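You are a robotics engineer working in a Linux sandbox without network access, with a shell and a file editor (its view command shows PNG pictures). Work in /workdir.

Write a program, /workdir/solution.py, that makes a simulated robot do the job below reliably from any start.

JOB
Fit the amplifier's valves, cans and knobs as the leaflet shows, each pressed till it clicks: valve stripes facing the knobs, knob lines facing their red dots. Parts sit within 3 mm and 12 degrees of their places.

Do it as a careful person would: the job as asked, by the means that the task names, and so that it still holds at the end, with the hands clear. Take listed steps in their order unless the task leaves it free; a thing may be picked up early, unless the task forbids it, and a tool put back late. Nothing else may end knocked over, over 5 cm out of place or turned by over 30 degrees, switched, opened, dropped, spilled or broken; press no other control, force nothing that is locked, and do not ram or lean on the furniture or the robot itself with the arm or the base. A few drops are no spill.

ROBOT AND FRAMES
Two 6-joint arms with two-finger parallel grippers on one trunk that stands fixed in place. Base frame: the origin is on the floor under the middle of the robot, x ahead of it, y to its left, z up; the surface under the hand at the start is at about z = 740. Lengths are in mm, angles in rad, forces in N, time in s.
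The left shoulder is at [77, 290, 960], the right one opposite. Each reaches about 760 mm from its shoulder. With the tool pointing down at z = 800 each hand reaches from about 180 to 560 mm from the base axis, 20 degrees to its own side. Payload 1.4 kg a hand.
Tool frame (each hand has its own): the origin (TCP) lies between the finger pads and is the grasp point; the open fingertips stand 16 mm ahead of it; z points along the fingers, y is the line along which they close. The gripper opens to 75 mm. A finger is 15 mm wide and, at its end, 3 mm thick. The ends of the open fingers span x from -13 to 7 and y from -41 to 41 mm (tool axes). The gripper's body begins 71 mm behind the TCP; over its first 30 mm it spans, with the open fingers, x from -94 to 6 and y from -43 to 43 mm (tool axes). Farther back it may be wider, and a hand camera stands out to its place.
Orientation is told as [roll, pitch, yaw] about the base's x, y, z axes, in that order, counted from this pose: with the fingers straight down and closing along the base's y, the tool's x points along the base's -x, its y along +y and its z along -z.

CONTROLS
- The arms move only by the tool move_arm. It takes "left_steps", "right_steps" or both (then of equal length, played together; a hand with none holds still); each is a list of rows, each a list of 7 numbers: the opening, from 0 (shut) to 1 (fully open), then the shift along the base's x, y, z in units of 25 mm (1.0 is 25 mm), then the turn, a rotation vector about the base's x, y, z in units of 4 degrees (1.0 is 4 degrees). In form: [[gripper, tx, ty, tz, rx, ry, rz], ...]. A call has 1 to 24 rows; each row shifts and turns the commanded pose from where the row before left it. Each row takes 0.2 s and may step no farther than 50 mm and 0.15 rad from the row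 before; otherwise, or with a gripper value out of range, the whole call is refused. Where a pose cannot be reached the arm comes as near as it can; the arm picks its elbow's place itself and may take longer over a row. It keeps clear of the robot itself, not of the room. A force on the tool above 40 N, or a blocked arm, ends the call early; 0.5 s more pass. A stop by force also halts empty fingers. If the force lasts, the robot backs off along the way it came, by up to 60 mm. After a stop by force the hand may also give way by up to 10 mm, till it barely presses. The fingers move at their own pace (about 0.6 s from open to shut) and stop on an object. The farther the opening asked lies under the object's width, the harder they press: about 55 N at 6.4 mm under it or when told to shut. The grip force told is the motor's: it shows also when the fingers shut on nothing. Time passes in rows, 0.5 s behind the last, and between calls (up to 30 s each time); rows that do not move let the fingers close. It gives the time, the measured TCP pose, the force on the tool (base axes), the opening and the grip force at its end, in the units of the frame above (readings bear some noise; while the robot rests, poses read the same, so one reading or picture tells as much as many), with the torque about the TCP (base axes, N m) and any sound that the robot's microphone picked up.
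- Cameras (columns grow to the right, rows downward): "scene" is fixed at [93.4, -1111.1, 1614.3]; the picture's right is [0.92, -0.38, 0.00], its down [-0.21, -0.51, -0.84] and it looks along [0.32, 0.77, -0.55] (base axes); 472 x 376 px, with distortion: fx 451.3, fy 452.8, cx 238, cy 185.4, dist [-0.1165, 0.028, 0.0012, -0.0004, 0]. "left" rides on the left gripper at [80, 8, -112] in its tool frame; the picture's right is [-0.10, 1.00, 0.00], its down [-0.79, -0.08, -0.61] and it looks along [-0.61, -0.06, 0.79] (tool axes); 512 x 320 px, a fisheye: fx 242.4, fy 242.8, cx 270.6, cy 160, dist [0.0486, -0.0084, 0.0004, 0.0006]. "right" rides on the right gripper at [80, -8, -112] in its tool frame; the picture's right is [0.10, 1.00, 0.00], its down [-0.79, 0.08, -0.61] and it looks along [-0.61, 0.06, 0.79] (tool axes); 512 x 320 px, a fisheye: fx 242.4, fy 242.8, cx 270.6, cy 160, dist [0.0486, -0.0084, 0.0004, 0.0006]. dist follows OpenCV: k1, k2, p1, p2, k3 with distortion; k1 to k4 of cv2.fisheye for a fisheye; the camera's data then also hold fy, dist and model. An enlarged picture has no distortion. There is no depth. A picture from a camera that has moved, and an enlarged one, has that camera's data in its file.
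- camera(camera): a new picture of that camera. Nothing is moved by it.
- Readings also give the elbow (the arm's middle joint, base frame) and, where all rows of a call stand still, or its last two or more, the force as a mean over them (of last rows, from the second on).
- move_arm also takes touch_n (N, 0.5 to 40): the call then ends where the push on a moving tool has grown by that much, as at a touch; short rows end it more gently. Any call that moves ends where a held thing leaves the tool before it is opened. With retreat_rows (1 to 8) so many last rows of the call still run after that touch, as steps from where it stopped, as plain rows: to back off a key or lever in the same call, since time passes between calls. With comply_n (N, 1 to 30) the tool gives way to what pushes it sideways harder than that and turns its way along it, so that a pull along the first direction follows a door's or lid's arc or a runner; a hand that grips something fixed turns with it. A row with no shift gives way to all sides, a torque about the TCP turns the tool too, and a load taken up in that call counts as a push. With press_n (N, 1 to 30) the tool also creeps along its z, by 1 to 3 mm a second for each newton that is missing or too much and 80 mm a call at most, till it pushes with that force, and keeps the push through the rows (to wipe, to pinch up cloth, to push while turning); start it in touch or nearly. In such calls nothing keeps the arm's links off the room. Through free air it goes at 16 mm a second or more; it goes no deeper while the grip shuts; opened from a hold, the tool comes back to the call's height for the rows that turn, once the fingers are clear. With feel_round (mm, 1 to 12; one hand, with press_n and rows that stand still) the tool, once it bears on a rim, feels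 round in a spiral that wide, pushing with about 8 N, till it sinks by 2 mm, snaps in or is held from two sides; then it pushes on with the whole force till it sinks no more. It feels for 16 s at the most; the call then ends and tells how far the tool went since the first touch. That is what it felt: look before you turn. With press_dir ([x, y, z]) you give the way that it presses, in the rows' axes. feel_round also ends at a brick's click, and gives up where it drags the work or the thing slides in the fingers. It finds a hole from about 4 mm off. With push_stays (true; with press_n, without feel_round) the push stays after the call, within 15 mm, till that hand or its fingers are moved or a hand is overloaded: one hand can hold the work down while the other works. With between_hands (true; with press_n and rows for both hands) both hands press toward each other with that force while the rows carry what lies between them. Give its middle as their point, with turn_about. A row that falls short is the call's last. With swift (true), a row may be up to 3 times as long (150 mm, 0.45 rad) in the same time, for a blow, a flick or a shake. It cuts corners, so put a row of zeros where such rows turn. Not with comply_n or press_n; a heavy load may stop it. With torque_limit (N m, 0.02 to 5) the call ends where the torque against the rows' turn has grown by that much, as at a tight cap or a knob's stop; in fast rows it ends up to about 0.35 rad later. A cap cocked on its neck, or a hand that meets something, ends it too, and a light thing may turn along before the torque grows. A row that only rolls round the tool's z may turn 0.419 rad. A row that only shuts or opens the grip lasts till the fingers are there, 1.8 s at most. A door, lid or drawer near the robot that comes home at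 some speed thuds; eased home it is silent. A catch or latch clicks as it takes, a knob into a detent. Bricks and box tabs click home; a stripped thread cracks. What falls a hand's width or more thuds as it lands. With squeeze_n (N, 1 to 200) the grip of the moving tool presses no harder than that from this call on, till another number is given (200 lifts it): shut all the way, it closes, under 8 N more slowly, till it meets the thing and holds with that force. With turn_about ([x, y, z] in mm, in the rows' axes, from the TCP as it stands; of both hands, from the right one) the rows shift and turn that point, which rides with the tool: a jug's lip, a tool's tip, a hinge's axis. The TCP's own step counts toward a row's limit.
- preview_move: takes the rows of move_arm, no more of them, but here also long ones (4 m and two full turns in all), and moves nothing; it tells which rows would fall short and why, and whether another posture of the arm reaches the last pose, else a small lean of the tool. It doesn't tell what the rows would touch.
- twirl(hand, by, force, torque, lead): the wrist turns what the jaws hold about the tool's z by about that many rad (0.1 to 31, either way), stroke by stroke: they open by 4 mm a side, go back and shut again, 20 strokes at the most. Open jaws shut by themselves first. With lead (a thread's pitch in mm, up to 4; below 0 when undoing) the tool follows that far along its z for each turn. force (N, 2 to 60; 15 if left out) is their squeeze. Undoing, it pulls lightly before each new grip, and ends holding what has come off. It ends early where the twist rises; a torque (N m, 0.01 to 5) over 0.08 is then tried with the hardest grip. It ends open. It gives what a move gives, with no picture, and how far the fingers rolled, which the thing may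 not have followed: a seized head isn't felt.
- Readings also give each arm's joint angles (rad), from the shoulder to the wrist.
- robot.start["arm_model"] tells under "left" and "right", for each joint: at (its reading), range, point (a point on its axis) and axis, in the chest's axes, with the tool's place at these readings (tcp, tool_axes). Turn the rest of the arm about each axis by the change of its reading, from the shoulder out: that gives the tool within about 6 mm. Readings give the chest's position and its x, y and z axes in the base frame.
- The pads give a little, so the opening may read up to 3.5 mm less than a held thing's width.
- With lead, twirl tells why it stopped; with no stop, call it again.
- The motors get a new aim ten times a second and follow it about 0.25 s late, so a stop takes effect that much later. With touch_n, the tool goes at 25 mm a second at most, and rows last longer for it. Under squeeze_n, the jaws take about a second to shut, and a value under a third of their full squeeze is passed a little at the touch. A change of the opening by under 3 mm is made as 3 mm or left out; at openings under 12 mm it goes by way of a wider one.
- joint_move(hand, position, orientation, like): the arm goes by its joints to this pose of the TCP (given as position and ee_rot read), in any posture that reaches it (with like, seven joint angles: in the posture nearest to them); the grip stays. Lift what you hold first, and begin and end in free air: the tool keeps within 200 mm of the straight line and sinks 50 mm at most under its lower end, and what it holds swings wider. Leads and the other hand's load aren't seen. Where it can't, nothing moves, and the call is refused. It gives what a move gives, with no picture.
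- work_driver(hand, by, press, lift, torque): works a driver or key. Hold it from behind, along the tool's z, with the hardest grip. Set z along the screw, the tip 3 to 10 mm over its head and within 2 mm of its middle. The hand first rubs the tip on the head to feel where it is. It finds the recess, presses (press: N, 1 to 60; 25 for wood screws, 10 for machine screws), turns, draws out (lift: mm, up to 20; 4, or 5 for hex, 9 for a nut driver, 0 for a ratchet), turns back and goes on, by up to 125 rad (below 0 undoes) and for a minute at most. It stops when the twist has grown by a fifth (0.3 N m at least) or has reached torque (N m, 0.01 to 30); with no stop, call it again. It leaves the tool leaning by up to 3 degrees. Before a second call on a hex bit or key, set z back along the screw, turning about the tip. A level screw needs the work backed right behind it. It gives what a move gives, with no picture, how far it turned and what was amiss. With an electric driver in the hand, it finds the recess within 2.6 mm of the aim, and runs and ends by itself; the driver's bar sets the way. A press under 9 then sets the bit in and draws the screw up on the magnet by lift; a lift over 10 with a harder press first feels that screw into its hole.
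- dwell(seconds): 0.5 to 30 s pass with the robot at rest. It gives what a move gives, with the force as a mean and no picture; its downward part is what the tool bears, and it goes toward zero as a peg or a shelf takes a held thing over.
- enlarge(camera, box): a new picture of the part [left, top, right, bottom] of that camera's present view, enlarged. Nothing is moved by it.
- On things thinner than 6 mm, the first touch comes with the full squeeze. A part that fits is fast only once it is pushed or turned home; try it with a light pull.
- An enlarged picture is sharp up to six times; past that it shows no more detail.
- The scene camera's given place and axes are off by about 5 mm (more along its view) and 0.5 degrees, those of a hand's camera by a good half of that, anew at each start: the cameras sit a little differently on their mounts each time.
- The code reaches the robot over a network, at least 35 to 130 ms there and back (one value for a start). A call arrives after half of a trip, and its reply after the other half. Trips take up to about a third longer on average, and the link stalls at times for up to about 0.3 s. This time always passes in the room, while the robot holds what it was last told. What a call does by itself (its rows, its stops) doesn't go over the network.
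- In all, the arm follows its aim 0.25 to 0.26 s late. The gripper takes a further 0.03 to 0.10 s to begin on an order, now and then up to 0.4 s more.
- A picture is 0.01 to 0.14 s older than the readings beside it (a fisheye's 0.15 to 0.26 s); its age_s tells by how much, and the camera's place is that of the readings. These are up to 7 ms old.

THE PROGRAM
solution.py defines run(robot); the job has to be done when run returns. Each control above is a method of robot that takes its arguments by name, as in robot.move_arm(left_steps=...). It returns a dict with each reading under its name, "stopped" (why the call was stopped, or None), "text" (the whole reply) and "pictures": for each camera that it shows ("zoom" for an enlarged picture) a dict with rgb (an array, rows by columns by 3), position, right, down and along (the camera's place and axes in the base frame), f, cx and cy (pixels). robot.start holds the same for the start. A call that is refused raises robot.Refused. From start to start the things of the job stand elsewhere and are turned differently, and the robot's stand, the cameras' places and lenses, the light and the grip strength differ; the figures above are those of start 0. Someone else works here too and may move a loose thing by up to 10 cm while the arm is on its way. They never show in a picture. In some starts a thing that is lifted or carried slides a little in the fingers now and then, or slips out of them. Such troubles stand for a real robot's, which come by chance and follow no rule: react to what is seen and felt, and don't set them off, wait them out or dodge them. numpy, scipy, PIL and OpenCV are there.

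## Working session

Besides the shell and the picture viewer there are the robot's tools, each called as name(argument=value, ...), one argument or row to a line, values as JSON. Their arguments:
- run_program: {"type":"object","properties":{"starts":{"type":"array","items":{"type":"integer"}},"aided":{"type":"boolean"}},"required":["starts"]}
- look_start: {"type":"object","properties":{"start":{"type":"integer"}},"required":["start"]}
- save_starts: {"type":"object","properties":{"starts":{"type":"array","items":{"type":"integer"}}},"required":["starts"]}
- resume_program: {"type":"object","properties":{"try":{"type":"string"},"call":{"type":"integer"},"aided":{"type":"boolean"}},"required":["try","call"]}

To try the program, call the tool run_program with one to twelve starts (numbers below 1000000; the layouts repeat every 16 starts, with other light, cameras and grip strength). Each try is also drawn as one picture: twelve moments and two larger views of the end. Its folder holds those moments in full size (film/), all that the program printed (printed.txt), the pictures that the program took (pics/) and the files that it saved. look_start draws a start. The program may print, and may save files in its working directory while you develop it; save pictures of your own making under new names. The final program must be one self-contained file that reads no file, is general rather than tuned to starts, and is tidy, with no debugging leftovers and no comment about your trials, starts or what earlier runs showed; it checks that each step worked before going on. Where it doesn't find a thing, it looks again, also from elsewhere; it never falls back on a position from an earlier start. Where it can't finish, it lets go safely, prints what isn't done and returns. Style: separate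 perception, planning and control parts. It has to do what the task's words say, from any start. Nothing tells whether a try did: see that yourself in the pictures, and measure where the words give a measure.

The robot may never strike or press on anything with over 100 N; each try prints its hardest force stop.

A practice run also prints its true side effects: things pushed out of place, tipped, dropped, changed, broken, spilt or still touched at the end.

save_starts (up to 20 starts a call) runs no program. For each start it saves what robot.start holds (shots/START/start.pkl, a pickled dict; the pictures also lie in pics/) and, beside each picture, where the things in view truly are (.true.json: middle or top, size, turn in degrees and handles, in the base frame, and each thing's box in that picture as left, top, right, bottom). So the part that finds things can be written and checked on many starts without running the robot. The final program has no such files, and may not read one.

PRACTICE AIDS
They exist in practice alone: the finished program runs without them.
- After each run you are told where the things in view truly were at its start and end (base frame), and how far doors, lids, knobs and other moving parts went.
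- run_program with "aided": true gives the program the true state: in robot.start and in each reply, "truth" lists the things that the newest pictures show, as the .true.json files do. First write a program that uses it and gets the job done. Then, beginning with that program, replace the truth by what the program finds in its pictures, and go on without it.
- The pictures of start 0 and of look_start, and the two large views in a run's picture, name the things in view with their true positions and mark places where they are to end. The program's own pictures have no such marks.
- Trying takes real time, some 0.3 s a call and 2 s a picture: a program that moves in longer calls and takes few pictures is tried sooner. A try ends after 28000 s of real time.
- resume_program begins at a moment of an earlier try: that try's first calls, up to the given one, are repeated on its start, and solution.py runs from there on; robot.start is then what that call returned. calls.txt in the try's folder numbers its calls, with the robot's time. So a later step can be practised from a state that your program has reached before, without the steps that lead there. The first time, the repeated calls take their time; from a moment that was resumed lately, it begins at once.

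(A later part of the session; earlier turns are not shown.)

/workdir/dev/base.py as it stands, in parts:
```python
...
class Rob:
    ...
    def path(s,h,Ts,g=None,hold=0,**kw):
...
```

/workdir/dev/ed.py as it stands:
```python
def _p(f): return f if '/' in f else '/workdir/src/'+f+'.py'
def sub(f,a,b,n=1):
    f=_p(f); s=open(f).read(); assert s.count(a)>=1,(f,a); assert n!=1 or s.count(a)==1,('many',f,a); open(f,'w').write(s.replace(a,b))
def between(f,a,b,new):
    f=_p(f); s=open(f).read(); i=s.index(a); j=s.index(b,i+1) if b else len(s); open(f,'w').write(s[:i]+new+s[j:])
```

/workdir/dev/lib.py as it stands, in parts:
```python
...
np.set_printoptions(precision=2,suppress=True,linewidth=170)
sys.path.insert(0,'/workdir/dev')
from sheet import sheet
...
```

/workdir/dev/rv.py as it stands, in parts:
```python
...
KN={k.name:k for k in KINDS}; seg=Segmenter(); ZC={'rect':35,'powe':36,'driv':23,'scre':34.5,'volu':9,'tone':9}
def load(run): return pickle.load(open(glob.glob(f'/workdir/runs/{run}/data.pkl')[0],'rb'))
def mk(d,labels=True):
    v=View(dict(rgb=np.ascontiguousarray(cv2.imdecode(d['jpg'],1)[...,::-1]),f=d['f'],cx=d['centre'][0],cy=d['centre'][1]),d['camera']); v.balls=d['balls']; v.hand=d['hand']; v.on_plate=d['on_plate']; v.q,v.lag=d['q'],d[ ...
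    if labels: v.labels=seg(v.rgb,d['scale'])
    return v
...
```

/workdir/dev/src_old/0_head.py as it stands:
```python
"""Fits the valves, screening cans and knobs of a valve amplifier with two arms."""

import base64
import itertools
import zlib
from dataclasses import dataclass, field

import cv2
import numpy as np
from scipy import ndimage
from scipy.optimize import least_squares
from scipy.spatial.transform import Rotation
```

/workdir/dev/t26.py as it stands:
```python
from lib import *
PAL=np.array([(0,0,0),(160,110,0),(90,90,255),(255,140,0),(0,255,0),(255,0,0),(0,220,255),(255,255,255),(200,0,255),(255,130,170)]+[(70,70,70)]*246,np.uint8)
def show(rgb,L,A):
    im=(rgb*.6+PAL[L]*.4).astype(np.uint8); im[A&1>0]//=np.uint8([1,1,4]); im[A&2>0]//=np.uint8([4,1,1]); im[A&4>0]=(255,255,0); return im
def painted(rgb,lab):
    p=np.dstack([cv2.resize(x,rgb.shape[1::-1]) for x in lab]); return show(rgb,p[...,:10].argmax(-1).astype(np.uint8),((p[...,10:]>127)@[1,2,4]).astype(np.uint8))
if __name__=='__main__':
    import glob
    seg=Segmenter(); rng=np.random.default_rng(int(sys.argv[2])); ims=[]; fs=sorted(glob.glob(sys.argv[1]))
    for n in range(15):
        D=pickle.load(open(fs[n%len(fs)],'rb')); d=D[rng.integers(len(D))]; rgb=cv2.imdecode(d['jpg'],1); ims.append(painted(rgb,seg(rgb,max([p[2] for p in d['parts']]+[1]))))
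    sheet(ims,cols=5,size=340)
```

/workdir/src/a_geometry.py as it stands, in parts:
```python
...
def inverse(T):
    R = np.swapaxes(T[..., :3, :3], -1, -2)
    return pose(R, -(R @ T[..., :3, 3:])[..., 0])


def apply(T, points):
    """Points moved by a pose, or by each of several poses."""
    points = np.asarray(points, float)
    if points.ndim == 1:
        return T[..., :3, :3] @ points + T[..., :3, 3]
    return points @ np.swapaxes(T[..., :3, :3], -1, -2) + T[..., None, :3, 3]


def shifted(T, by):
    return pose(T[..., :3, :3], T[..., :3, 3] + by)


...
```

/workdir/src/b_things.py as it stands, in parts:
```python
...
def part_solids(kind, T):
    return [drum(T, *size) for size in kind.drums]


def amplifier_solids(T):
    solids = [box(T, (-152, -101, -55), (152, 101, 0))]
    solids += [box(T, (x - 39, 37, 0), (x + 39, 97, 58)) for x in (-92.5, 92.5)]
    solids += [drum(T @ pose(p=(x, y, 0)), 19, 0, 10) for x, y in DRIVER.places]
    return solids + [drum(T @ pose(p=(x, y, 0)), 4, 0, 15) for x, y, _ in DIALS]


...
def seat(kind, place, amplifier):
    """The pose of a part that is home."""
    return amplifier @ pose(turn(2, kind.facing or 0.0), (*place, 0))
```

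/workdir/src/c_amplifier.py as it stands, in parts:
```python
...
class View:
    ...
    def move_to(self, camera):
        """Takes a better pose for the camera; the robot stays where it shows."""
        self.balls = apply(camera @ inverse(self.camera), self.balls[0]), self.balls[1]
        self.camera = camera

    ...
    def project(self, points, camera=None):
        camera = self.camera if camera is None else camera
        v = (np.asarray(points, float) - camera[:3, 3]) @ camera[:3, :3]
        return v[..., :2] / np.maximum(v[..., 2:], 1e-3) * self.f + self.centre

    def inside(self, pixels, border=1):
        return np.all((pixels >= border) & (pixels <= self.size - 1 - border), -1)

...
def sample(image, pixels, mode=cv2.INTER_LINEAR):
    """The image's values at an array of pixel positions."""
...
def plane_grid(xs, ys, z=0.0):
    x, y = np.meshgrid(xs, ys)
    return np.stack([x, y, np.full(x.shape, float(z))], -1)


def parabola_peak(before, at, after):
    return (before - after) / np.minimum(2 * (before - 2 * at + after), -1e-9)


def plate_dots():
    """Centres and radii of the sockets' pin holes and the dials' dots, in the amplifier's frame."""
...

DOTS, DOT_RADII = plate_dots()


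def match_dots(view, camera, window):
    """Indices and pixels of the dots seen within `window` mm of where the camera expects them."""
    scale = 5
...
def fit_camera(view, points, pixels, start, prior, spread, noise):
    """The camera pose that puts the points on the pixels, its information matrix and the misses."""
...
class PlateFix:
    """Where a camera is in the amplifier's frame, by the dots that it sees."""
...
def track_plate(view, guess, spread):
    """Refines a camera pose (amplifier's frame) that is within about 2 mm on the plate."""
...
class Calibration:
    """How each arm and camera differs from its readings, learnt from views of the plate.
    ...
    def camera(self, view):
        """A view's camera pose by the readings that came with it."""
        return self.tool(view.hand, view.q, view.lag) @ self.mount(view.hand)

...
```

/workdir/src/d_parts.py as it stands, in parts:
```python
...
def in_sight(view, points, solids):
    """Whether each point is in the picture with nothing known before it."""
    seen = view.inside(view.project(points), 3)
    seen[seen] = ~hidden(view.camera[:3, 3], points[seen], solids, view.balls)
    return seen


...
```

View /workdir/view/a.png

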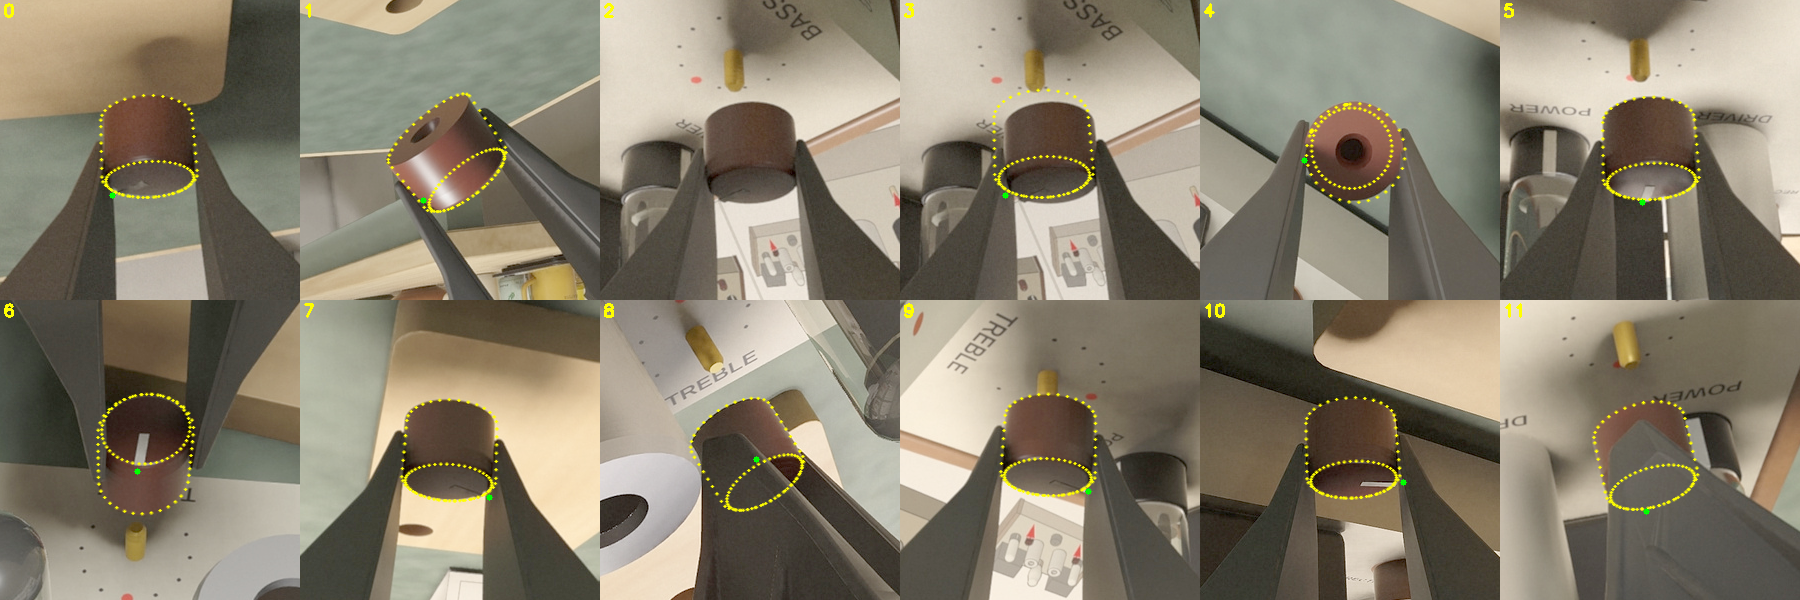

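```bash
cd /workdir && sed -n 78,278p src/c_amplifier.py
```

```text
def match_dots(view, camera, window):
    """Indices and pixels of the dots seen within `window` mm of where the camera expects them."""
    scale = 5
    green = view.rgb[..., 1].astype(np.float32)
    found, pixels = [], []
    for i, (dot, radius) in enumerate(zip(DOTS, DOT_RADII)):
        half = int((radius + 1.3) * scale)
        span = np.arange(-half - int(window * scale), half + int(window * scale) + 1) / scale
        grid = view.project(dot + plane_grid(span, span), camera)
        if not view.inside(grid[::len(span) - 1, ::len(span) - 1]).all():
            continue
        patch = sample(green, grid, cv2.INTER_CUBIC)
        ring = np.hypot(*np.mgrid[-half:half + 1, -half:half + 1]) > radius * scale
        template = cv2.GaussianBlur(ring.astype(np.float32), (0, 0), 0.4 * scale)
        score = cv2.matchTemplate(patch, template, cv2.TM_CCOEFF_NORMED)
        _, best, _, (u, v) = cv2.minMaxLoc(score)
        core = patch[v:v + 2 * half + 1, u:u + 2 * half + 1]
        if best < 0.75 or min(u, v) == 0 or max(u, v) == len(score) - 1 \
                or core[half, half] > 0.9 * np.median(core[ring]) - 3:
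            continue
        peak = np.array([u + parabola_peak(*score[v, u - 1:u + 2]),
                         v + parabola_peak(*score[v - 1:v + 2, u])])
        found.append(i)
        pixels.append(view.project(dot + np.append((peak - (len(score) - 1) / 2) / scale, 0), camera))
    return np.array(found, int), np.array(pixels).reshape(-1, 2)


def fit_camera(view, points, pixels, start, prior, spread, noise):
    """The camera pose that puts the points on the pixels, its information matrix and the misses."""
    def misses(x):
        return (view.project(points, nudged(start, x)) - pixels) / noise

    x, steps = np.zeros(6), np.repeat([1e-3, 1e-5], 3)
    for softness in (20, 10, 5, 3, 2, 2, 2):
        e = misses(x)
        J = np.stack([(misses(x + d) - e).ravel() / d.sum() for d in np.diag(steps)], 1)
        w = np.repeat(1 / (1 + np.sum(e**2, 1) / softness**2), 2)
        information = J.T @ (J * w[:, None])
        pull = difference(prior, nudged(start, x)) / spread**2
        x -= np.linalg.solve(information + np.diag(spread**-2), J.T @ (w * e.ravel()) + pull)
    return nudged(start, x), information, np.linalg.norm(misses(x), axis=1) * noise


@dataclass
class PlateFix:
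    """Where a camera is in the amplifier's frame, by the dots that it sees."""
    camera: np.ndarray
    information: np.ndarray
    dots: np.ndarray


def track_plate(view, guess, spread):
    """Refines a camera pose (amplifier's frame) that is within about 2 mm on the plate."""
    camera = guess
    for window in (2.6, 1.8, 1.0):
        found, pixels = match_dots(view, camera, window)
        if len(found) < 5:
            return None
        camera, information, miss = fit_camera(view, DOTS[found], pixels, camera, guess, spread, 0.15)
    good = found[miss < 0.5]
    return PlateFix(camera, information, good) if len(good) >= max(5, 0.6 * len(found)) else None


def plate_anchors(view):
    """Places at the plate's height that look like empty sockets (kind 0) or red dots (kind 1)."""
    grid = plane_grid(np.arange(180, 800, 0.8), np.arange(-400, 400, 0.8), PLATE_Z)
    pixels = view.project(grid)
    flat = np.log(sample(view.rgb, pixels).astype(np.float32) + 8)
    seen = view.inside(pixels, 4)
    radius = np.hypot(*np.mgrid[-21:22, -21:22]) * 0.8
    socket = np.select([radius < 4.3, radius < 7.4, radius < 10.2, radius < 13.6, radius < 16],
                       [0.0, 1.0, 0.65, 1.0, 0.4], 0.8).astype(np.float32)
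    like_socket = cv2.matchTemplate(np.pad(np.exp(flat[..., 1]), 21, "edge"),
                                    cv2.GaussianBlur(socket, (0, 0), 1), cv2.TM_CCOEFF_NORMED)
    red = flat[..., 0] - flat[..., 1]
    like_dot = cv2.GaussianBlur(red, (0, 0), 1) - ndimage.grey_opening(cv2.GaussianBlur(red, (0, 0), 1), 9)
    like_dot *= cv2.GaussianBlur(flat[..., 1], (0, 0), 5) > np.percentile(flat[..., 1][seen], 50)
    anchors = []
    for kind, (score, least) in enumerate(((like_socket, 0.45), (like_dot, 0.15))):
        peaks = seen & (score > least) & (score == ndimage.maximum_filter(score, 15))
        order = np.argsort(-score[peaks])[:12]
        anchors += [(kind, complex(x, y)) for x, y, _ in grid[peaks][order]]
    return anchors


def search_plate(view, spread):
    """Finds the plate anywhere in a view whose pose is only roughly known."""
    model = [(0, complex(x, y)) for x, y in SOCKETS] + [(1, complex(x, y + r)) for x, y, r in DIALS]
    anchors = plate_anchors(view)
    guesses = {}
    for (ka, a), (kb, b) in itertools.combinations(anchors, 2):
        for (km, m), (kn, n) in itertools.permutations(model, 2):
            factor = (b - a) / (n - m)
            if (ka, kb) != (km, kn) or not 0.82 < abs(factor) < 1.2:
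                continue
            pairs = [(p, c) for kp, p in model for kc, c in anchors
                     if kp == kc and abs(a + (p - m) * factor - c) < 3 + 0.07 * min(abs(p - m), abs(p - n))]
            guesses[frozenset(pairs)] = (len(pairs) - 3 * abs(np.log(abs(factor))), pairs, a - m * factor, factor)
    for _, pairs, origin, factor in sorted(guesses.values(), key=lambda g: -g[0])[:6]:
        prior = inverse(pose(turn(2, np.angle(factor)), (origin.real, origin.imag, PLATE_Z))) @ view.camera
        points = np.array([(p.real, p.imag, 0) for p, _ in pairs])
        pixels = view.project([(c.real, c.imag, PLATE_Z) for _, c in pairs])
        camera = fit_camera(view, points, pixels, prior, prior, spread, 1.0)[0]
        fix = track_plate(view, camera, spread)
        if fix and len(fix.dots) >= 12:
            return fix
    return None


class Calibration:
    """How each arm and camera differs from its readings, learnt from views of the plate.

    An arm's terms: joint offsets, base shift and turn, camera shift and turn, and the play of its first joint.
    """
    EXPECTED = np.concatenate([np.array([0, 0.2, 0, 0, 0, 0]) * DEG, [0, 0, -1.7], np.array([0, -0.97, 0]) * DEG,
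                               [0, 0, 1.2], np.array([0, 0, 0, -0.12]) * DEG])
    SPREAD = np.concatenate([np.array([0.5, 0.3, 0.35, 2.6, 2.0, 2.6]) * DEG, [7, 4, 2], np.array([0.15, 0.35, 0.3]) * DEG,
                             [2, 2.3, 3.2], np.array([0.22, 0.22, 0.22, 0.04]) * DEG])
    SCATTER = np.array([0.35, 0.35, 0.3, 0.07 * DEG, 0.07 * DEG, 0.07 * DEG])

    def __init__(self):
        self.terms = {hand: self.EXPECTED.copy() for hand in HANDS}
        self.sightings = {hand: [] for hand in HANDS}
        self.places = []

    @property
    def amplifier(self):
        return self.amplifier_pose(self.places[-1])

    @staticmethod
    def amplifier_pose(place):
        return pose(turn(2, place[..., 2]), place * [1, 1, 0] + PLATE_Z * UP)

    def base(self, hand, terms):
        R = rotation(terms[9:12])
        return pose(R, SHOULDERS[hand] - R @ SHOULDERS[hand] + terms[6:9])

    def joint_error(self, hand, q, lag=0.0, terms=None):
        terms = self.terms[hand] if terms is None else terms
        return terms[:6] + sag(hand, q) + terms[18] * np.tanh(lag / (0.12 * DEG)) * np.eye(6)[0]

    def tool(self, hand, q, lag=0.0, terms=None):
        """The tool's true pose at the joint readings q."""
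        terms = self.terms[hand] if terms is None else terms
        return self.base(hand, terms) @ forward(hand, q + self.joint_error(hand, q, lag, terms))

    def mount(self, hand, terms=None):
        return nudged(camera_mount(hand), (self.terms[hand] if terms is None else terms)[12:18])

    def camera(self, view):
        """A view's camera pose by the readings that came with it."""
        return self.tool(view.hand, view.q, view.lag) @ self.mount(view.hand)

    def joints(self, hand, T):
        """The joint readings that put the tool truly at T, and their margin to the limits."""
        true, margin = backward(hand, inverse(self.base(hand, self.terms[hand])) @ T)
        q = true - self.joint_error(hand, true)
        return q, np.minimum(np.minimum(q - JOINT_LOW, JOINT_HIGH - q).min(-1), margin + 0.02)

    def spread(self, hand):
        """How far a camera may be from where this calibration expects it."""
        if len(self.sightings[hand]) < 3:
            return np.array([15, 15, 15, 4 * DEG, 4 * DEG, 4 * DEG])
        return self.SCATTER * (6 if len(self.sightings[hand]) < 6 else 2)

    def new_place(self, T):
        self.places.append(np.array([T[0, 3], T[1, 3], np.arctan2(T[1, 0], T[0, 0])]))

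    def add(self, hand, q, lag, fix):
        covariance = np.linalg.inv(fix.information + 1e-6 * np.eye(6)) + np.diag(self.SCATTER**2)
        weight = np.linalg.cholesky(np.linalg.inv(covariance)).T
        self.sightings[hand].append((q, lag, fix.camera, weight, len(self.places) - 1))

    def solve(self):
        data = {hand: [np.array(column) for column in zip(*self.sightings[hand][:8] + self.sightings[hand][8:][-50:])]
                for hand in HANDS}
        count = len(self.EXPECTED)

        def unpack(x):
            terms = self.EXPECTED + x[:2 * count].reshape(2, count) * self.SPREAD
            return dict(zip(HANDS, terms)), x[2 * count:].reshape(-1, 3) * [1, 1, 0.01]

        def misses(x):
            terms, places = unpack(x)
            out = [x[:2 * count]]
            for hand in HANDS:
                if data[hand]:
                    q, lag, seen, weight, place = data[hand]
                    expected = self.tool(hand, q, lag, terms[hand]) @ self.mount(hand, terms[hand])
                    e = (weight @ difference(self.amplifier_pose(places[place]) @ seen, expected)[..., None])[..., 0]
                    out.append((e / (1 + np.sum(e**2, 1, keepdims=True) / 30) ** 0.25).ravel())
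            return np.concatenate(out)

        start = np.concatenate([(self.terms[hand] - self.EXPECTED) / self.SPREAD for hand in HANDS]
                               + [place / [1, 1, 0.01] for place in self.places])
        self.terms, places = unpack(least_squares(misses, start, max_nfev=12, ftol=1e-4).x)
        self.places = list(places)
```

```bash
cd /workdir && cat > dev/t45.py <<'E'
from rv import *
for r in sys.argv[1:]:
    D=load(r); cal=Calibration(); cal.terms,cal.places=D['cal']; out=[]; last=None
    for i,d in enumerate(D['views']):
        if not d['tag'].endswith('align'): continue
        key=(len(d['fitted']),d['hand'])
        if sum(o[0]==key for o in out)>=3: continue
        v=mk(d,False); c0=inverse(cal.amplifier)@cal.camera(v); fx=track_plate(v,c0,cal.SCATTER*2); p=apply(inverse(d['amp'])@d['held'][3]@inverse(d['held'][2]),np.zeros(3))
        e=lambda cam:(apply(cam@inverse(c0),p)-p)
        out.append((key,f"{i}{d['hand'][0]}{'*'*(d['hand']==d['held'][0])} {len(fx.dots) if fx else 0}:{np.linalg.norm(e(inverse(d['amp'])@d['camera'])):.1f}{'' if d['on_plate'] else 'X'}"))
    for k in range(10): print(r,k,' '.join(o[1] for o in out if o[0][0]==k))
E
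python dev/t45.py 024_start5 024_start11 024_start2
```

```text
024_start5 0 40l* 8:2.0 41r 13:0.6 42l* 8:2.0 43r 0:0.4X
024_start5 1 53l* 7:1.1 54r 28:0.7 55l* 6:1.1 56r 26:0.8
024_start5 2 265r* 21:0.9 266l 22:0.3 267r* 22:1.1 268l 24:0.3
024_start5 3 278l* 6:0.8 279r 13:0.3 280l* 0:1.0X 281r 10:0.4 282l* 0:0.8X 283r 12:0.4
024_start5 4 332l* 8:1.2 333r 19:0.6 334l* 0:1.0X 335r 19:0.5 336l* 0:1.0 337r 19:0.4
024_start5 5 488r* 12:0.5 489l 0:0.8X 490r* 5:0.6 491l 8:1.1
024_start5 6 501l* 0:0.6X 502r 16:2.0 503l* 0:0.7X 504r 9:2.3
024_start5 7 535l* 12:1.8X 536r 9:0.4 556l* 13:1.6X 557r 8:2.3 558l* 12:0.5 559r 7:2.4
024_start5 8 637l* 0:0.0X 638r 7:0.4 639l* 0:0.0X 640r 6:0.6 646l* 8:1.4 647r 9:1.8
024_start5 9 733l* 9:0.8 734r 8:0.2 735l* 7:0.6 736r 6:0.2
024_start11 0 38l* 33:0.3 39r 10:0.5 40l* 31:0.3 41r 12:0.8
024_start11 1 51l* 45:0.4 52r 15:0.8 53l* 43:0.6 54r 16:0.7
024_start11 2 64r* 12:0.9 65l 10:1.4 66r* 10:1.2 67l 11:1.4 68r* 14:1.1 69l 12:1.5
024_start11 3 97l* 27:1.1 98r 0:0.4X 99l* 24:0.2 100r 8:2.4
024_start11 4 143l* 15:0.7 144r 0:0.4X 145l* 8:1.3 146r 0:0.4X
024_start11 5 156l* 17:0.3 157r 0:0.4X 158l* 22:0.4 159r 9:0.8
024_start11 6 176l* 15:0.7 177r 0:0.2X 178l* 5:0.4 179r 9:0.1
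024_start11 7 203r* 19:0.1 204l 5:0.7 224r* 19:0.1 225l 0:0.0X 231r* 20:0.4 232l 5:1.1
024_start11 8 280r* 8:0.6 281l 7:1.5 282r* 6:0.7 283l 7:1.2
024_start11 9 293l* 9:0.3 294r 7:0.3 295l* 7:1.8 296r 8:0.5
024_start2 0 165l* 25:1.5 166r 15:1.3 167l* 20:0.3 168r 14:1.2
024_start2 1 181l* 24:0.3 182r 11:0.9 183l* 22:0.4 184r 13:1.1
024_start2 2 544r* 11:1.8 545l 22:1.2 546r* 11:1.9 547l 21:1.1
024_start2 3 557l* 24:1.7 558r 13:0.3 559l* 19:1.2 560r 13:0.2 561l* 19:0.6 562r 14:0.3
024_start2 4 572r* 8:0.6 573l 13:1.4 574r* 11:0.1 575l 15:1.3
024_start2 5 598r* 15:0.3 599l 16:1.0 600r* 10:0.4 601l 19:0.9
024_start2 6 611r* 0:0.2X 612l 9:0.9 613r* 0:0.3X 614l 8:0.9
024_start2 7 646r* 14:1.5 647l 8:0.4 648r* 14:0.8 649l 8:0.4
024_start2 8 659l* 5:0.8 660r 10:0.1 661l* 6:0.7 662r 10:0.1
024_start2 9 692r* 9:1.7 693l 7:1.5 694r* 9:0.3 695l 6:1.4
```

```bash
cd /workdir && cp -r src dev/src_024 && sed -n 73,80p src/c_amplifier.py && python - <<'E'
import sys; sys.path.insert(0,'/workdir/dev')
from ed import *
between('c_amplifier','def match_dots','def fit_camera','''def dot_scores(view, camera, index, window):
    """How well a dot shows at each shift on the plate up to `window` mm; None if that leaves the picture."""
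    dot, radius = DOTS[index], DOT_RADII[index]
    stretch = view.project(dot + np.eye(3)[:2], camera) - view.project(dot, camera)
    blur = PIXEL_BLUR**2 * np.linalg.inv(stretch @ stretch.T + 0.05 * np.eye(2)) + 0.02 * np.eye(2)
    half = int((radius + np.clip(2 * np.sqrt(np.trace(blur)), 1.3, 1.3 if radius == 1.4 else 2.2)) / DOT_STEP)
    edge = half + int(window / DOT_STEP)
    offsets = plane_grid(*[np.arange(-edge, edge + 1) * DOT_STEP] * 2)
    pixels = view.project(dot + offsets, camera)
    core = np.s_[edge - half:edge + half + 1, edge - half:edge + half + 1]
    if not view.inside(pixels[core][::2 * half, ::2 * half]).all():
        return None
    near = offsets[core][..., :2]
    kernel = np.exp(-0.5 * np.sum(near @ np.linalg.inv(blur) * near, -1))
    template = cv2.filter2D(np.float32(np.linalg.norm(near, axis=-1) > radius), -1, kernel)
    patch = np.log(sample(np.float32(view.rgb[..., 1]), pixels, cv2.INTER_CUBIC).clip(0) + 8)
    depth = cv2.matchTemplate(patch, template - template.mean(), cv2.TM_CCORR) / template.var() / template.size * kernel.sum()
    return cv2.matchTemplate(np.exp(patch), template, cv2.TM_CCOEFF_NORMED) * (depth > FAINTEST)


def match_dots(view, camera, indices, window):
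    """Indices and pixels of the dots seen within `window` mm of where the camera expects them."""
    found, pixels = [], []
    for index in indices:
        score = dot_scores(view, camera, index, window)
        if score is None:
            continue
        _, best, _, (u, v) = cv2.minMaxLoc(score)
        if best > 0.75 and min(u, v) > 0 and max(u, v) < len(score) - 1:
            peak = np.array([u + parabola_peak(*score[v, u - 1:u + 2]), v + parabola_peak(*score[v - 1:v + 2, u])])
            found.append(index)
            pixels.append(view.project(DOTS[index] + np.append(peak - len(score) // 2, 0) * DOT_STEP, camera))
    return np.array(found, int), np.array(pixels).reshape(-1, 2)


def common_shift(view, camera, indices, window=4.6):
    """The shift on the plate at which most of the dots show."""
    scores = [score for score in (dot_scores(view, camera, index, window) for index in indices) if score is not None]
    shifts = plane_grid(*[np.arange(-int(window / DOT_STEP), int(window / DOT_STEP) + 1) * DOT_STEP] * 2)
    total = sum(ndimage.maximum_filter(np.maximum(score - 0.5, 0), 3) for score in scores) - 0.03 * np.sum(shifts**2, -1)
    return shifts.reshape(-1, 3)[np.argmax(total)]


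''')
between('c_amplifier','def track_plate','def plate_anchors','''def track_plate(view, guess, spread, indices=range(len(DOTS))):
    """Refines a camera pose (amplifier's frame) that is within about 4 mm on the plate."""
    camera = shifted(guess, -common_shift(view, guess, indices))
    for window in (2.2, 1.4, 1.0):
        found, pixels = match_dots(view, camera, indices, window)
        if len(found) < 4:
            return None
        camera, information, miss = fit_camera(view, DOTS[found], pixels, camera, guess, spread, 0.15)
    good = found[miss < 0.5]
    return PlateFix(camera, information, good) if len(good) >= max(4, 0.6 * len(found)) else None


''')
sub('c_amplifier','DOTS, DOT_RADII = plate_dots()\n','DOTS, DOT_RADII = plate_dots()\nDOT_STEP = 0.2      # mm between the samples that a dot is matched on\nPIXEL_BLUR = 1.0\nFAINTEST = 0.15     # the least that a dot darkens the plate, as a logarithm\n')
E
cat > dev/t45.py <<'E'
import lib
from rv import *
def views(r,n=3):
    D=load(r); cal=Calibration(); cal.terms,cal.places=D['cal']; seen=[]
    for i,d in enumerate(D['views']):
        key=(len(d['fitted']),d['hand'])
        if d['tag'].endswith('align') and seen.count(key)<n:
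            seen.append(key); v=mk(d,False); v.move_to(cal.camera(v)); v.i=i; T=d['held'][3]@inverse(d['held'][2])
            sol=amplifier_solids(cal.amplifier)[1:]+[s for k,p in d['fitted'] for s in part_solids(KN[k],seat(KN[k],p,cal.amplifier))]+part_solids(KN[d['held'][1]],T)
            v.idx=np.flatnonzero(in_sight(v,apply(cal.amplifier,DOTS),sol)); v.c0=inverse(cal.amplifier)@v.camera; v.p=apply(inverse(d['amp'])@T,np.zeros(3)); v.r=r; yield v
if __name__=='__main__':
    V=[v for r in sys.argv[1:] for v in views(r,2)]
    for blur,faint,vis in ((1,.15,0),(1,.15,1),(.7,.15,1),(1.4,.15,1),(1,.05,1),(1,.3,1)):
        lib.PIXEL_BLUR,lib.FAINTEST=blur,faint; t=time.time(); F=[track_plate(v,v.c0,Calibration.SCATTER*3,*[v.idx]*vis) for v in V]; n=np.array([len(f.dots) if f else 0 for f in F]); e=[np.linalg.norm(apply(f.camera@inverse(v.c0),v.p)-v.p) for f,v in zip(F,V) if f]
        print(blur,faint,vis,'none',(n==0).sum(),'of',len(n),'mean',n.mean().round(1),'vis',np.mean([len(v.idx) for v in V]).round(1),'err',np.percentile(e,[50,90,100]),round((time.time()-t)/len(V),2))
E
python dev/t45.py 024_start5 024_start11 024_start2
```

```text
             for x, y, r in DIALS for k in range(-4, 5)]
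    return np.array(dots)[:, :3], np.array(dots)[:, 3]


DOTS, DOT_RADII = plate_dots()


def match_dots(view, camera, window):
1 0.15 0 none 11 of 120 mean 11.3 vis 10.9 err [0.76 1.8  2.48] 0.22
1 0.15 1 none 18 of 120 mean 8.4 vis 10.9 err [0.79 1.79 2.47] 0.07
0.7 0.15 1 none 15 of 120 mean 9.3 vis 10.9 err [0.78 1.76 2.43] 0.06
1.4 0.15 1 none 28 of 120 mean 6.5 vis 10.9 err [0.85 1.78 2.5 ] 0.07
1 0.05 1 none 18 of 120 mean 8.4 vis 10.9 err [0.79 1.79 2.47] 0.06
1 0.3 1 none 18 of 120 mean 8.4 vis 10.9 err [0.79 1.79 2.47] 0.06
```

```bash
cd /workdir && tail -3 dev/net4.log && wc -l src/*
```

```text
2503 78258
500 90 [0.5638 0.0248 0.017  0.0073]
    16 src/0_head.py
   164 src/a_geometry.py
   149 src/b_things.py
   297 src/c_amplifier.py
   396 src/d_parts.py
   105 src/d_scene.py
   508 src/e_planning.py
   152 src/f_control.py
   489 src/g_job.py
   552 src/z_weights.py
  2828 total
```

```bash
cd /workdir && cat src/0_head.py src/a_geometry.py src/b_things.py
```

```text
"""Fits the valves, screening cans and knobs of a valve amplifier with two arms."""

import base64
import functools
import io
import itertools
import lzma
from dataclasses import dataclass, field

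import cv2
import numpy as np
from scipy import ndimage
from scipy.optimize import least_squares
from scipy.spatial.transform import Rotation


# ======================================================================================
# Geometry and kinematics (mm, rad, base frame; a pose is a 4 x 4 matrix)
# ======================================================================================

HANDS = ("left", "right")
SIDE = {"left": 1.0, "right": -1.0}
OTHER = {"left": "right", "right": "left"}
SHOULDERS = {hand: np.array([60, 300 * side, 960]) for hand, side in SIDE.items()}
UP = np.array([0.0, 0.0, 1.0])
TOOL_DOWN = np.diag([-1.0, 1.0, -1.0])
FULL_OPENING = 75.0
PAD = np.array([1.0, 0.0, 6.0])  # the point of the tool frame midway between the pads' middles
JOINT_LOW = np.array([-2.583, -1.536, 0.035, -1.536, 0.035, -2.059])
JOINT_HIGH = np.array([3.019, 2.059, 3.054, 1.536, 3.107, 2.059])
JOINT_STIFFNESS = np.array([80.0, 80.0, 80.0, 10.0, 10.0, 10.0])  # N m / rad
DEG = np.pi / 180


def turn(axis, angle):
    """Rotation matrices about the coordinate axis 0, 1 or 2."""
    angle = np.asarray(angle, float)
    i, j = (axis + 1) % 3, (axis + 2) % 3
    R = np.zeros(angle.shape + (3, 3))
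    R[..., axis, axis] = 1
    R[..., i, i] = R[..., j, j] = np.cos(angle)
    R[..., j, i] = np.sin(angle)
    R[..., i, j] = -R[..., j, i]
    return R


def rotation(vector):
    return cv2.Rodrigues(np.asarray(vector, float))[0]


def rotation_vector(R):
    return Rotation.from_matrix(R).as_rotvec()


def pose(R=np.eye(3), p=(0.0, 0.0, 0.0)):
    R, p = np.asarray(R, float), np.asarray(p, float)
    T = np.zeros(np.broadcast_shapes(R.shape[:-2], p.shape[:-1]) + (4, 4))
    T[..., :3, :3], T[..., :3, 3], T[..., 3, 3] = R, p, 1
    return T


def inverse(T):
    R = np.swapaxes(T[..., :3, :3], -1, -2)
    return pose(R, -(R @ T[..., :3, 3:])[..., 0])


def apply(T, points):
    """Points moved by a pose, or by each of several poses."""
    points = np.asarray(points, float)
    if points.ndim == 1:
        return T[..., :3, :3] @ points + T[..., :3, 3]
    return points @ np.swapaxes(T[..., :3, :3], -1, -2) + T[..., None, :3, 3]


def shifted(T, by):
    return pose(T[..., :3, :3], T[..., :3, 3] + by)


def nudged(T, x):
    """T shifted by x[:3] and turned by x[3:] along its own axes."""
    return T @ pose(rotation(x[3:6]), x[:3])


def difference(A, B):
    """The nudge that takes A to B."""
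    D = inverse(A) @ B
    return np.concatenate([D[..., :3, 3], rotation_vector(D[..., :3, :3])], -1)


def distance(A, B):
    """Shift and turn between two poses."""
    d = difference(A, B)
    return np.linalg.norm(d[..., :3], axis=-1), np.linalg.norm(d[..., 3:], axis=-1)


def straight(A, B, step, step_turn=0.1):
    """Evenly spaced poses after A up to B."""
    far, angle = distance(A, B)
    count = max(1, int(np.ceil(max(far / step, angle / step_turn))))
    d = difference(A, B)
    return np.array([nudged(A, d * k / count) for k in range(1, count + 1)])


def unit(v):
    return v / np.maximum(np.linalg.norm(v, axis=-1, keepdims=True), 1e-9)


def wrapped(angle):
    return (angle + np.pi) % (2 * np.pi) - np.pi


def along_axis(axis, origin, toward=(1.0, 0.01, 0.02)):
    """A pose with its z along axis and its x as near to `toward` as can be."""
    z = unit(np.asarray(axis, float))
    y = unit(np.cross(z, toward))
    return pose(np.stack([np.cross(y, z), y, z], -1), origin)


def arm_chain(hand, q):
    """Tool pose, joint origins and joint axes at the joint angles q (..., 6)."""
    s = SIDE[hand]
    q = np.asarray(q, float)
    turret = turn(2, -s * q[..., 0])
    upper = turret @ turn(1, q[..., 1])
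    fore = upper @ turn(1, q[..., 2] - np.pi / 2)
    wrist = fore @ turn(1, q[..., 3])
    neck = wrist @ turn(2, s * (q[..., 4] - np.pi / 2))
    flange = neck @ turn(0, -s * q[..., 5])
    points = [np.broadcast_to(SHOULDERS[hand], q.shape[:-1] + (3,))]
    for R, link in ((turret, (20, 0, 0)), (upper, (0, 0, 264)), (fore, (245, 0, 60)),
                    (wrist, (74, 0, 0)), (neck, (0, 0, 0))):
        points.append(points[-1] + R @ np.array(link, float))
    pitch = turret[..., 1]
    axes = [-s * turret[..., 2], pitch, pitch, pitch, s * wrist[..., 2], -s * neck[..., 0]]
    tool = pose(flange @ turn(1, np.pi / 2), points[-1] + flange @ np.array([166.3, 0, -44]))
    return tool, np.stack(points, -2), np.stack(axes, -2)


def forward(hand, q):
    return arm_chain(hand, q)[0]


def backward(hand, T):
    """Joint angles for tool poses, and how far they keep from the arm's limits."""
    s = SIDE[hand]
    R = T[..., :3, :3]
    wrist = T[..., :3, 3] - R @ np.array([44, 0, 166.3]) - SHOULDERS[hand]
    heading = np.arctan2(wrist[..., 1], wrist[..., 0])
    R = turn(2, -heading) @ R
    pitch = wrapped(np.arctan2(-R[..., 2, 2], R[..., 0, 2]) - np.pi / 2) + np.pi / 2
    swing = np.arcsin(np.clip(R[..., 1, 2], -1, 1))
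    top = np.sin(pitch)[..., None] * R[..., 0, :] + np.cos(pitch)[..., None] * R[..., 2, :]
    roll = np.arctan2(top[..., 1], -top[..., 0])
    out = np.hypot(wrist[..., 0], wrist[..., 1]) - 20 - 74 * np.cos(pitch)
    high = wrist[..., 2] + 74 * np.sin(pitch)
    reach, upper, fore = np.hypot(out, high), 264.0, np.hypot(245, 60)
    lead = np.arccos(np.clip((upper**2 + reach**2 - fore**2) / (2 * upper * reach), -1, 1))
    bend = np.arccos(np.clip((reach**2 - upper**2 - fore**2) / (2 * upper * fore), -1, 1))
    shoulder = np.arctan2(out, high) - lead
    elbow = bend + np.arctan2(60, 245)
    q = np.stack([-s * heading, shoulder, elbow, pitch - shoulder - elbow + np.pi / 2,
                  np.pi / 2 + s * swing, -s * roll], -1)
    margin = np.minimum(np.minimum(q - JOINT_LOW, JOINT_HIGH - q).min(-1), (bend - 0.2) / 2)
    return q, margin


def sag(hand, q):
    """How far each joint bends under the arm's own weight."""
    tool, points, axes = arm_chain(hand, q)
    lever = apply(tool, (-42, 0, -150))[..., None, :] - points
    return np.sum(np.cross(lever, -UP) * axes, -1) * np.array([0, 1.3, 0, 7.1, 26, 10]) * DEG / 1000


def camera_mount(hand):
    """The nominal pose of a hand's camera in its tool frame."""
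    along = unit(np.array([-80, -8 * SIDE[hand], 103.5]))
    right = unit(np.cross(along, UP))
    return pose(np.stack([right, np.cross(along, right), along], 1), (79.8, 7.5 * SIDE[hand], -111.6))


# ======================================================================================
# The things of the job
# ======================================================================================

TABLE_Z = 740.0
BOARD_Z = 758.0
PLATE_Z = 795.0
SOCKETS = ((0, 62), (-108, -4), (108, -4), (-40, -6), (40, -6))
DIALS = ((0, -68, 21), (-82, -70, 16.5), (82, -70, 16.5))


# What the segmenter tells apart: ten exclusive classes, then three features.
_, BOARD, LEAFLET, BROWN_BASE, BLACK_BASE, RED_BASE, GLASS, METAL, BLACK_KNOB, RED_KNOB, TOP, BOTTOM, MARK = range(13)


@dataclass(eq=False)
class Kind:
    """A turned part. Its z is its axis, with z = 0 at the face that sits on the plate,
    and its x points to its stripe or line."""
    name: str
    label: int          # the class of its first piece; a second one is glass
    pieces: tuple       # the profile of each convex piece, as rows of radius and height
    drums: tuple        # (radius, from height, to height) of cylinders that enclose it
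    grips: tuple        # heights at which the fingers may hold it
    places: tuple       # where it belongs on the plate
    facing: float       # where its x must point on the plate, or None
    rim: float          # its height above the seat when it stands on what it should go on
    hover: float        # from this height it is clear of all that it goes on

    @property
    def top(self):
        return self.drums[-1][2]

    @property
    def middle(self):
        return np.array([0, 0, self.top / 2])

    @property
    def width(self):
        return 2 * max(radius for radius, _, _ in self.drums)

    @property
    def is_valve(self):
        return len(self.pieces) > 1

    def width_at(self, height):
        radii, heights = np.vstack(self.pieces).T
        return 2 * np.max([np.interp(height + d, heights, radii) for d in (-5, 0, 5)], 0)


def valve(name, label, base, bulb, grips, places, hover):
    bulb = np.array(bulb, float)
    return Kind(name, label, (np.array([(15, 0), (15, base)], float), bulb),
                ((10, -14, 0), (15.3, 0, base), (bulb[:, 0].max(), base, bulb[-1, 1])),
                grips, places, -np.pi / 2, 14, hover)


def knob(name, label, radius, places):
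    profile = np.array([(radius, 0), (radius, 17), (radius - 1, 18)], float)
    return Kind(name, label, (profile,), ((radius, 0, 18),), (5, 9, 13), places, np.pi / 2, 12, 17)


RECTIFIER = valve("rectifier valve", BROWN_BASE, 20,
                  [(13.5, 20), (19.5, 42), (19.5, 52), (14.3, 75), (10, 81), (5, 83.4), (0, 84)], (10, 47), SOCKETS[:1], 16)
POWER = valve("power valve", BLACK_BASE, 20,
              [(14.7, 23), (14.7, 72), (12.7, 79), (7.4, 84.1), (0, 86)], (10, 34, 62), SOCKETS[1:3], 16)
DRIVER = valve("driver valve", RED_BASE, 18,
               [(13.5, 21), (13.5, 48), (11.7, 54), (6.8, 58.4), (0, 60)], (9, 29, 41), SOCKETS[3:], 26)
CAN = Kind("screening can", METAL, (np.array([(22, 0), (22, 66), (20, 69)], float),), ((22, 0, 69),),
           (12, 34, 55), SOCKETS[3:], None, 10, 63)
VOLUME = knob("volume knob", BLACK_KNOB, 17, (DIALS[0][:2],))
TONE = knob("tone knob", RED_KNOB, 12.5, (DIALS[1][:2], DIALS[2][:2]))
KINDS = (RECTIFIER, POWER, DRIVER, CAN, VOLUME, TONE)


@dataclass(eq=False)
class Part:
    kind: Kind
    pose: np.ndarray
    odds: np.ndarray = field(default_factory=lambda: np.full(360, 1 / 360))  # of its mark, by degree from its x

    @property
    def middle(self):
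        return apply(self.pose, self.kind.middle)

    @property
    def lying(self):
        return abs(self.pose[2, 2]) < 0.9

    def oriented(self, within=10):
        """Whether its mark, if it has one, is known to be within so many degrees of its x."""
        return self.kind.facing is None or self.odds[np.arange(-within, within + 1)].sum() > 0.9

    def may_have_rolled(self, degrees):
        self.odds = ndimage.gaussian_filter1d(self.odds, degrees, mode="wrap")


@dataclass(eq=False)
class Solid:
    """A box, or a cylinder about its z, given by its middle and its half sizes."""
    pose: np.ndarray
    half: tuple
    round: bool = False

    def distance(self, points):
        x, y, z = np.abs(np.tensordot(self.pose[:3, :3].T, points - self.pose[:3, 3], (1, -1)))
        gaps = [np.hypot(x, y) - self.half[0]] if self.round else [x - self.half[0], y - self.half[1]]
        gaps.append(z - self.half[2])
        return np.sqrt(sum(np.maximum(gap, 0)**2 for gap in gaps)) + np.minimum(np.max(gaps, 0), 0)


def box(T, low, high):
    low, high = np.array(low, float), np.array(high, float)
    return Solid(T @ pose(p=(low + high) / 2), (high - low) / 2)


def drum(T, radius, low, high):
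    return Solid(T @ pose(p=(0, 0, (low + high) / 2)), (radius, radius, (high - low) / 2), True)


def part_solids(kind, T):
    return [drum(T, *size) for size in kind.drums]


def amplifier_solids(T):
    solids = [box(T, (-152, -101, -55), (152, 101, 0))]
    solids += [box(T, (x - 39, 37, 0), (x + 39, 97, 58)) for x in (-92.5, 92.5)]
    solids += [drum(T @ pose(p=(x, y, 0)), 19, 0, 10) for x, y in DRIVER.places]
    return solids + [drum(T @ pose(p=(x, y, 0)), 4, 0, 15) for x, y, _ in DIALS]


def board_solid(T):
    return box(T, (-65, -100, -18), (65, 100, 0))


def leaflet_sheet(T):
    """The pose of the middle of the leaflet's leaning sheet, from that of its foot."""
    return T @ pose(turn(0, -np.arctan2(134, 265)), (0, -29.5, 132.5))


def leaflet_solid(T):
    return box(leaflet_sheet(T), (-211, -1, -149), (211, 14, 150))


def seat(kind, place, amplifier):
    """The pose of a part that is home."""
    return amplifier @ pose(turn(2, kind.facing or 0.0), (*place, 0))
```

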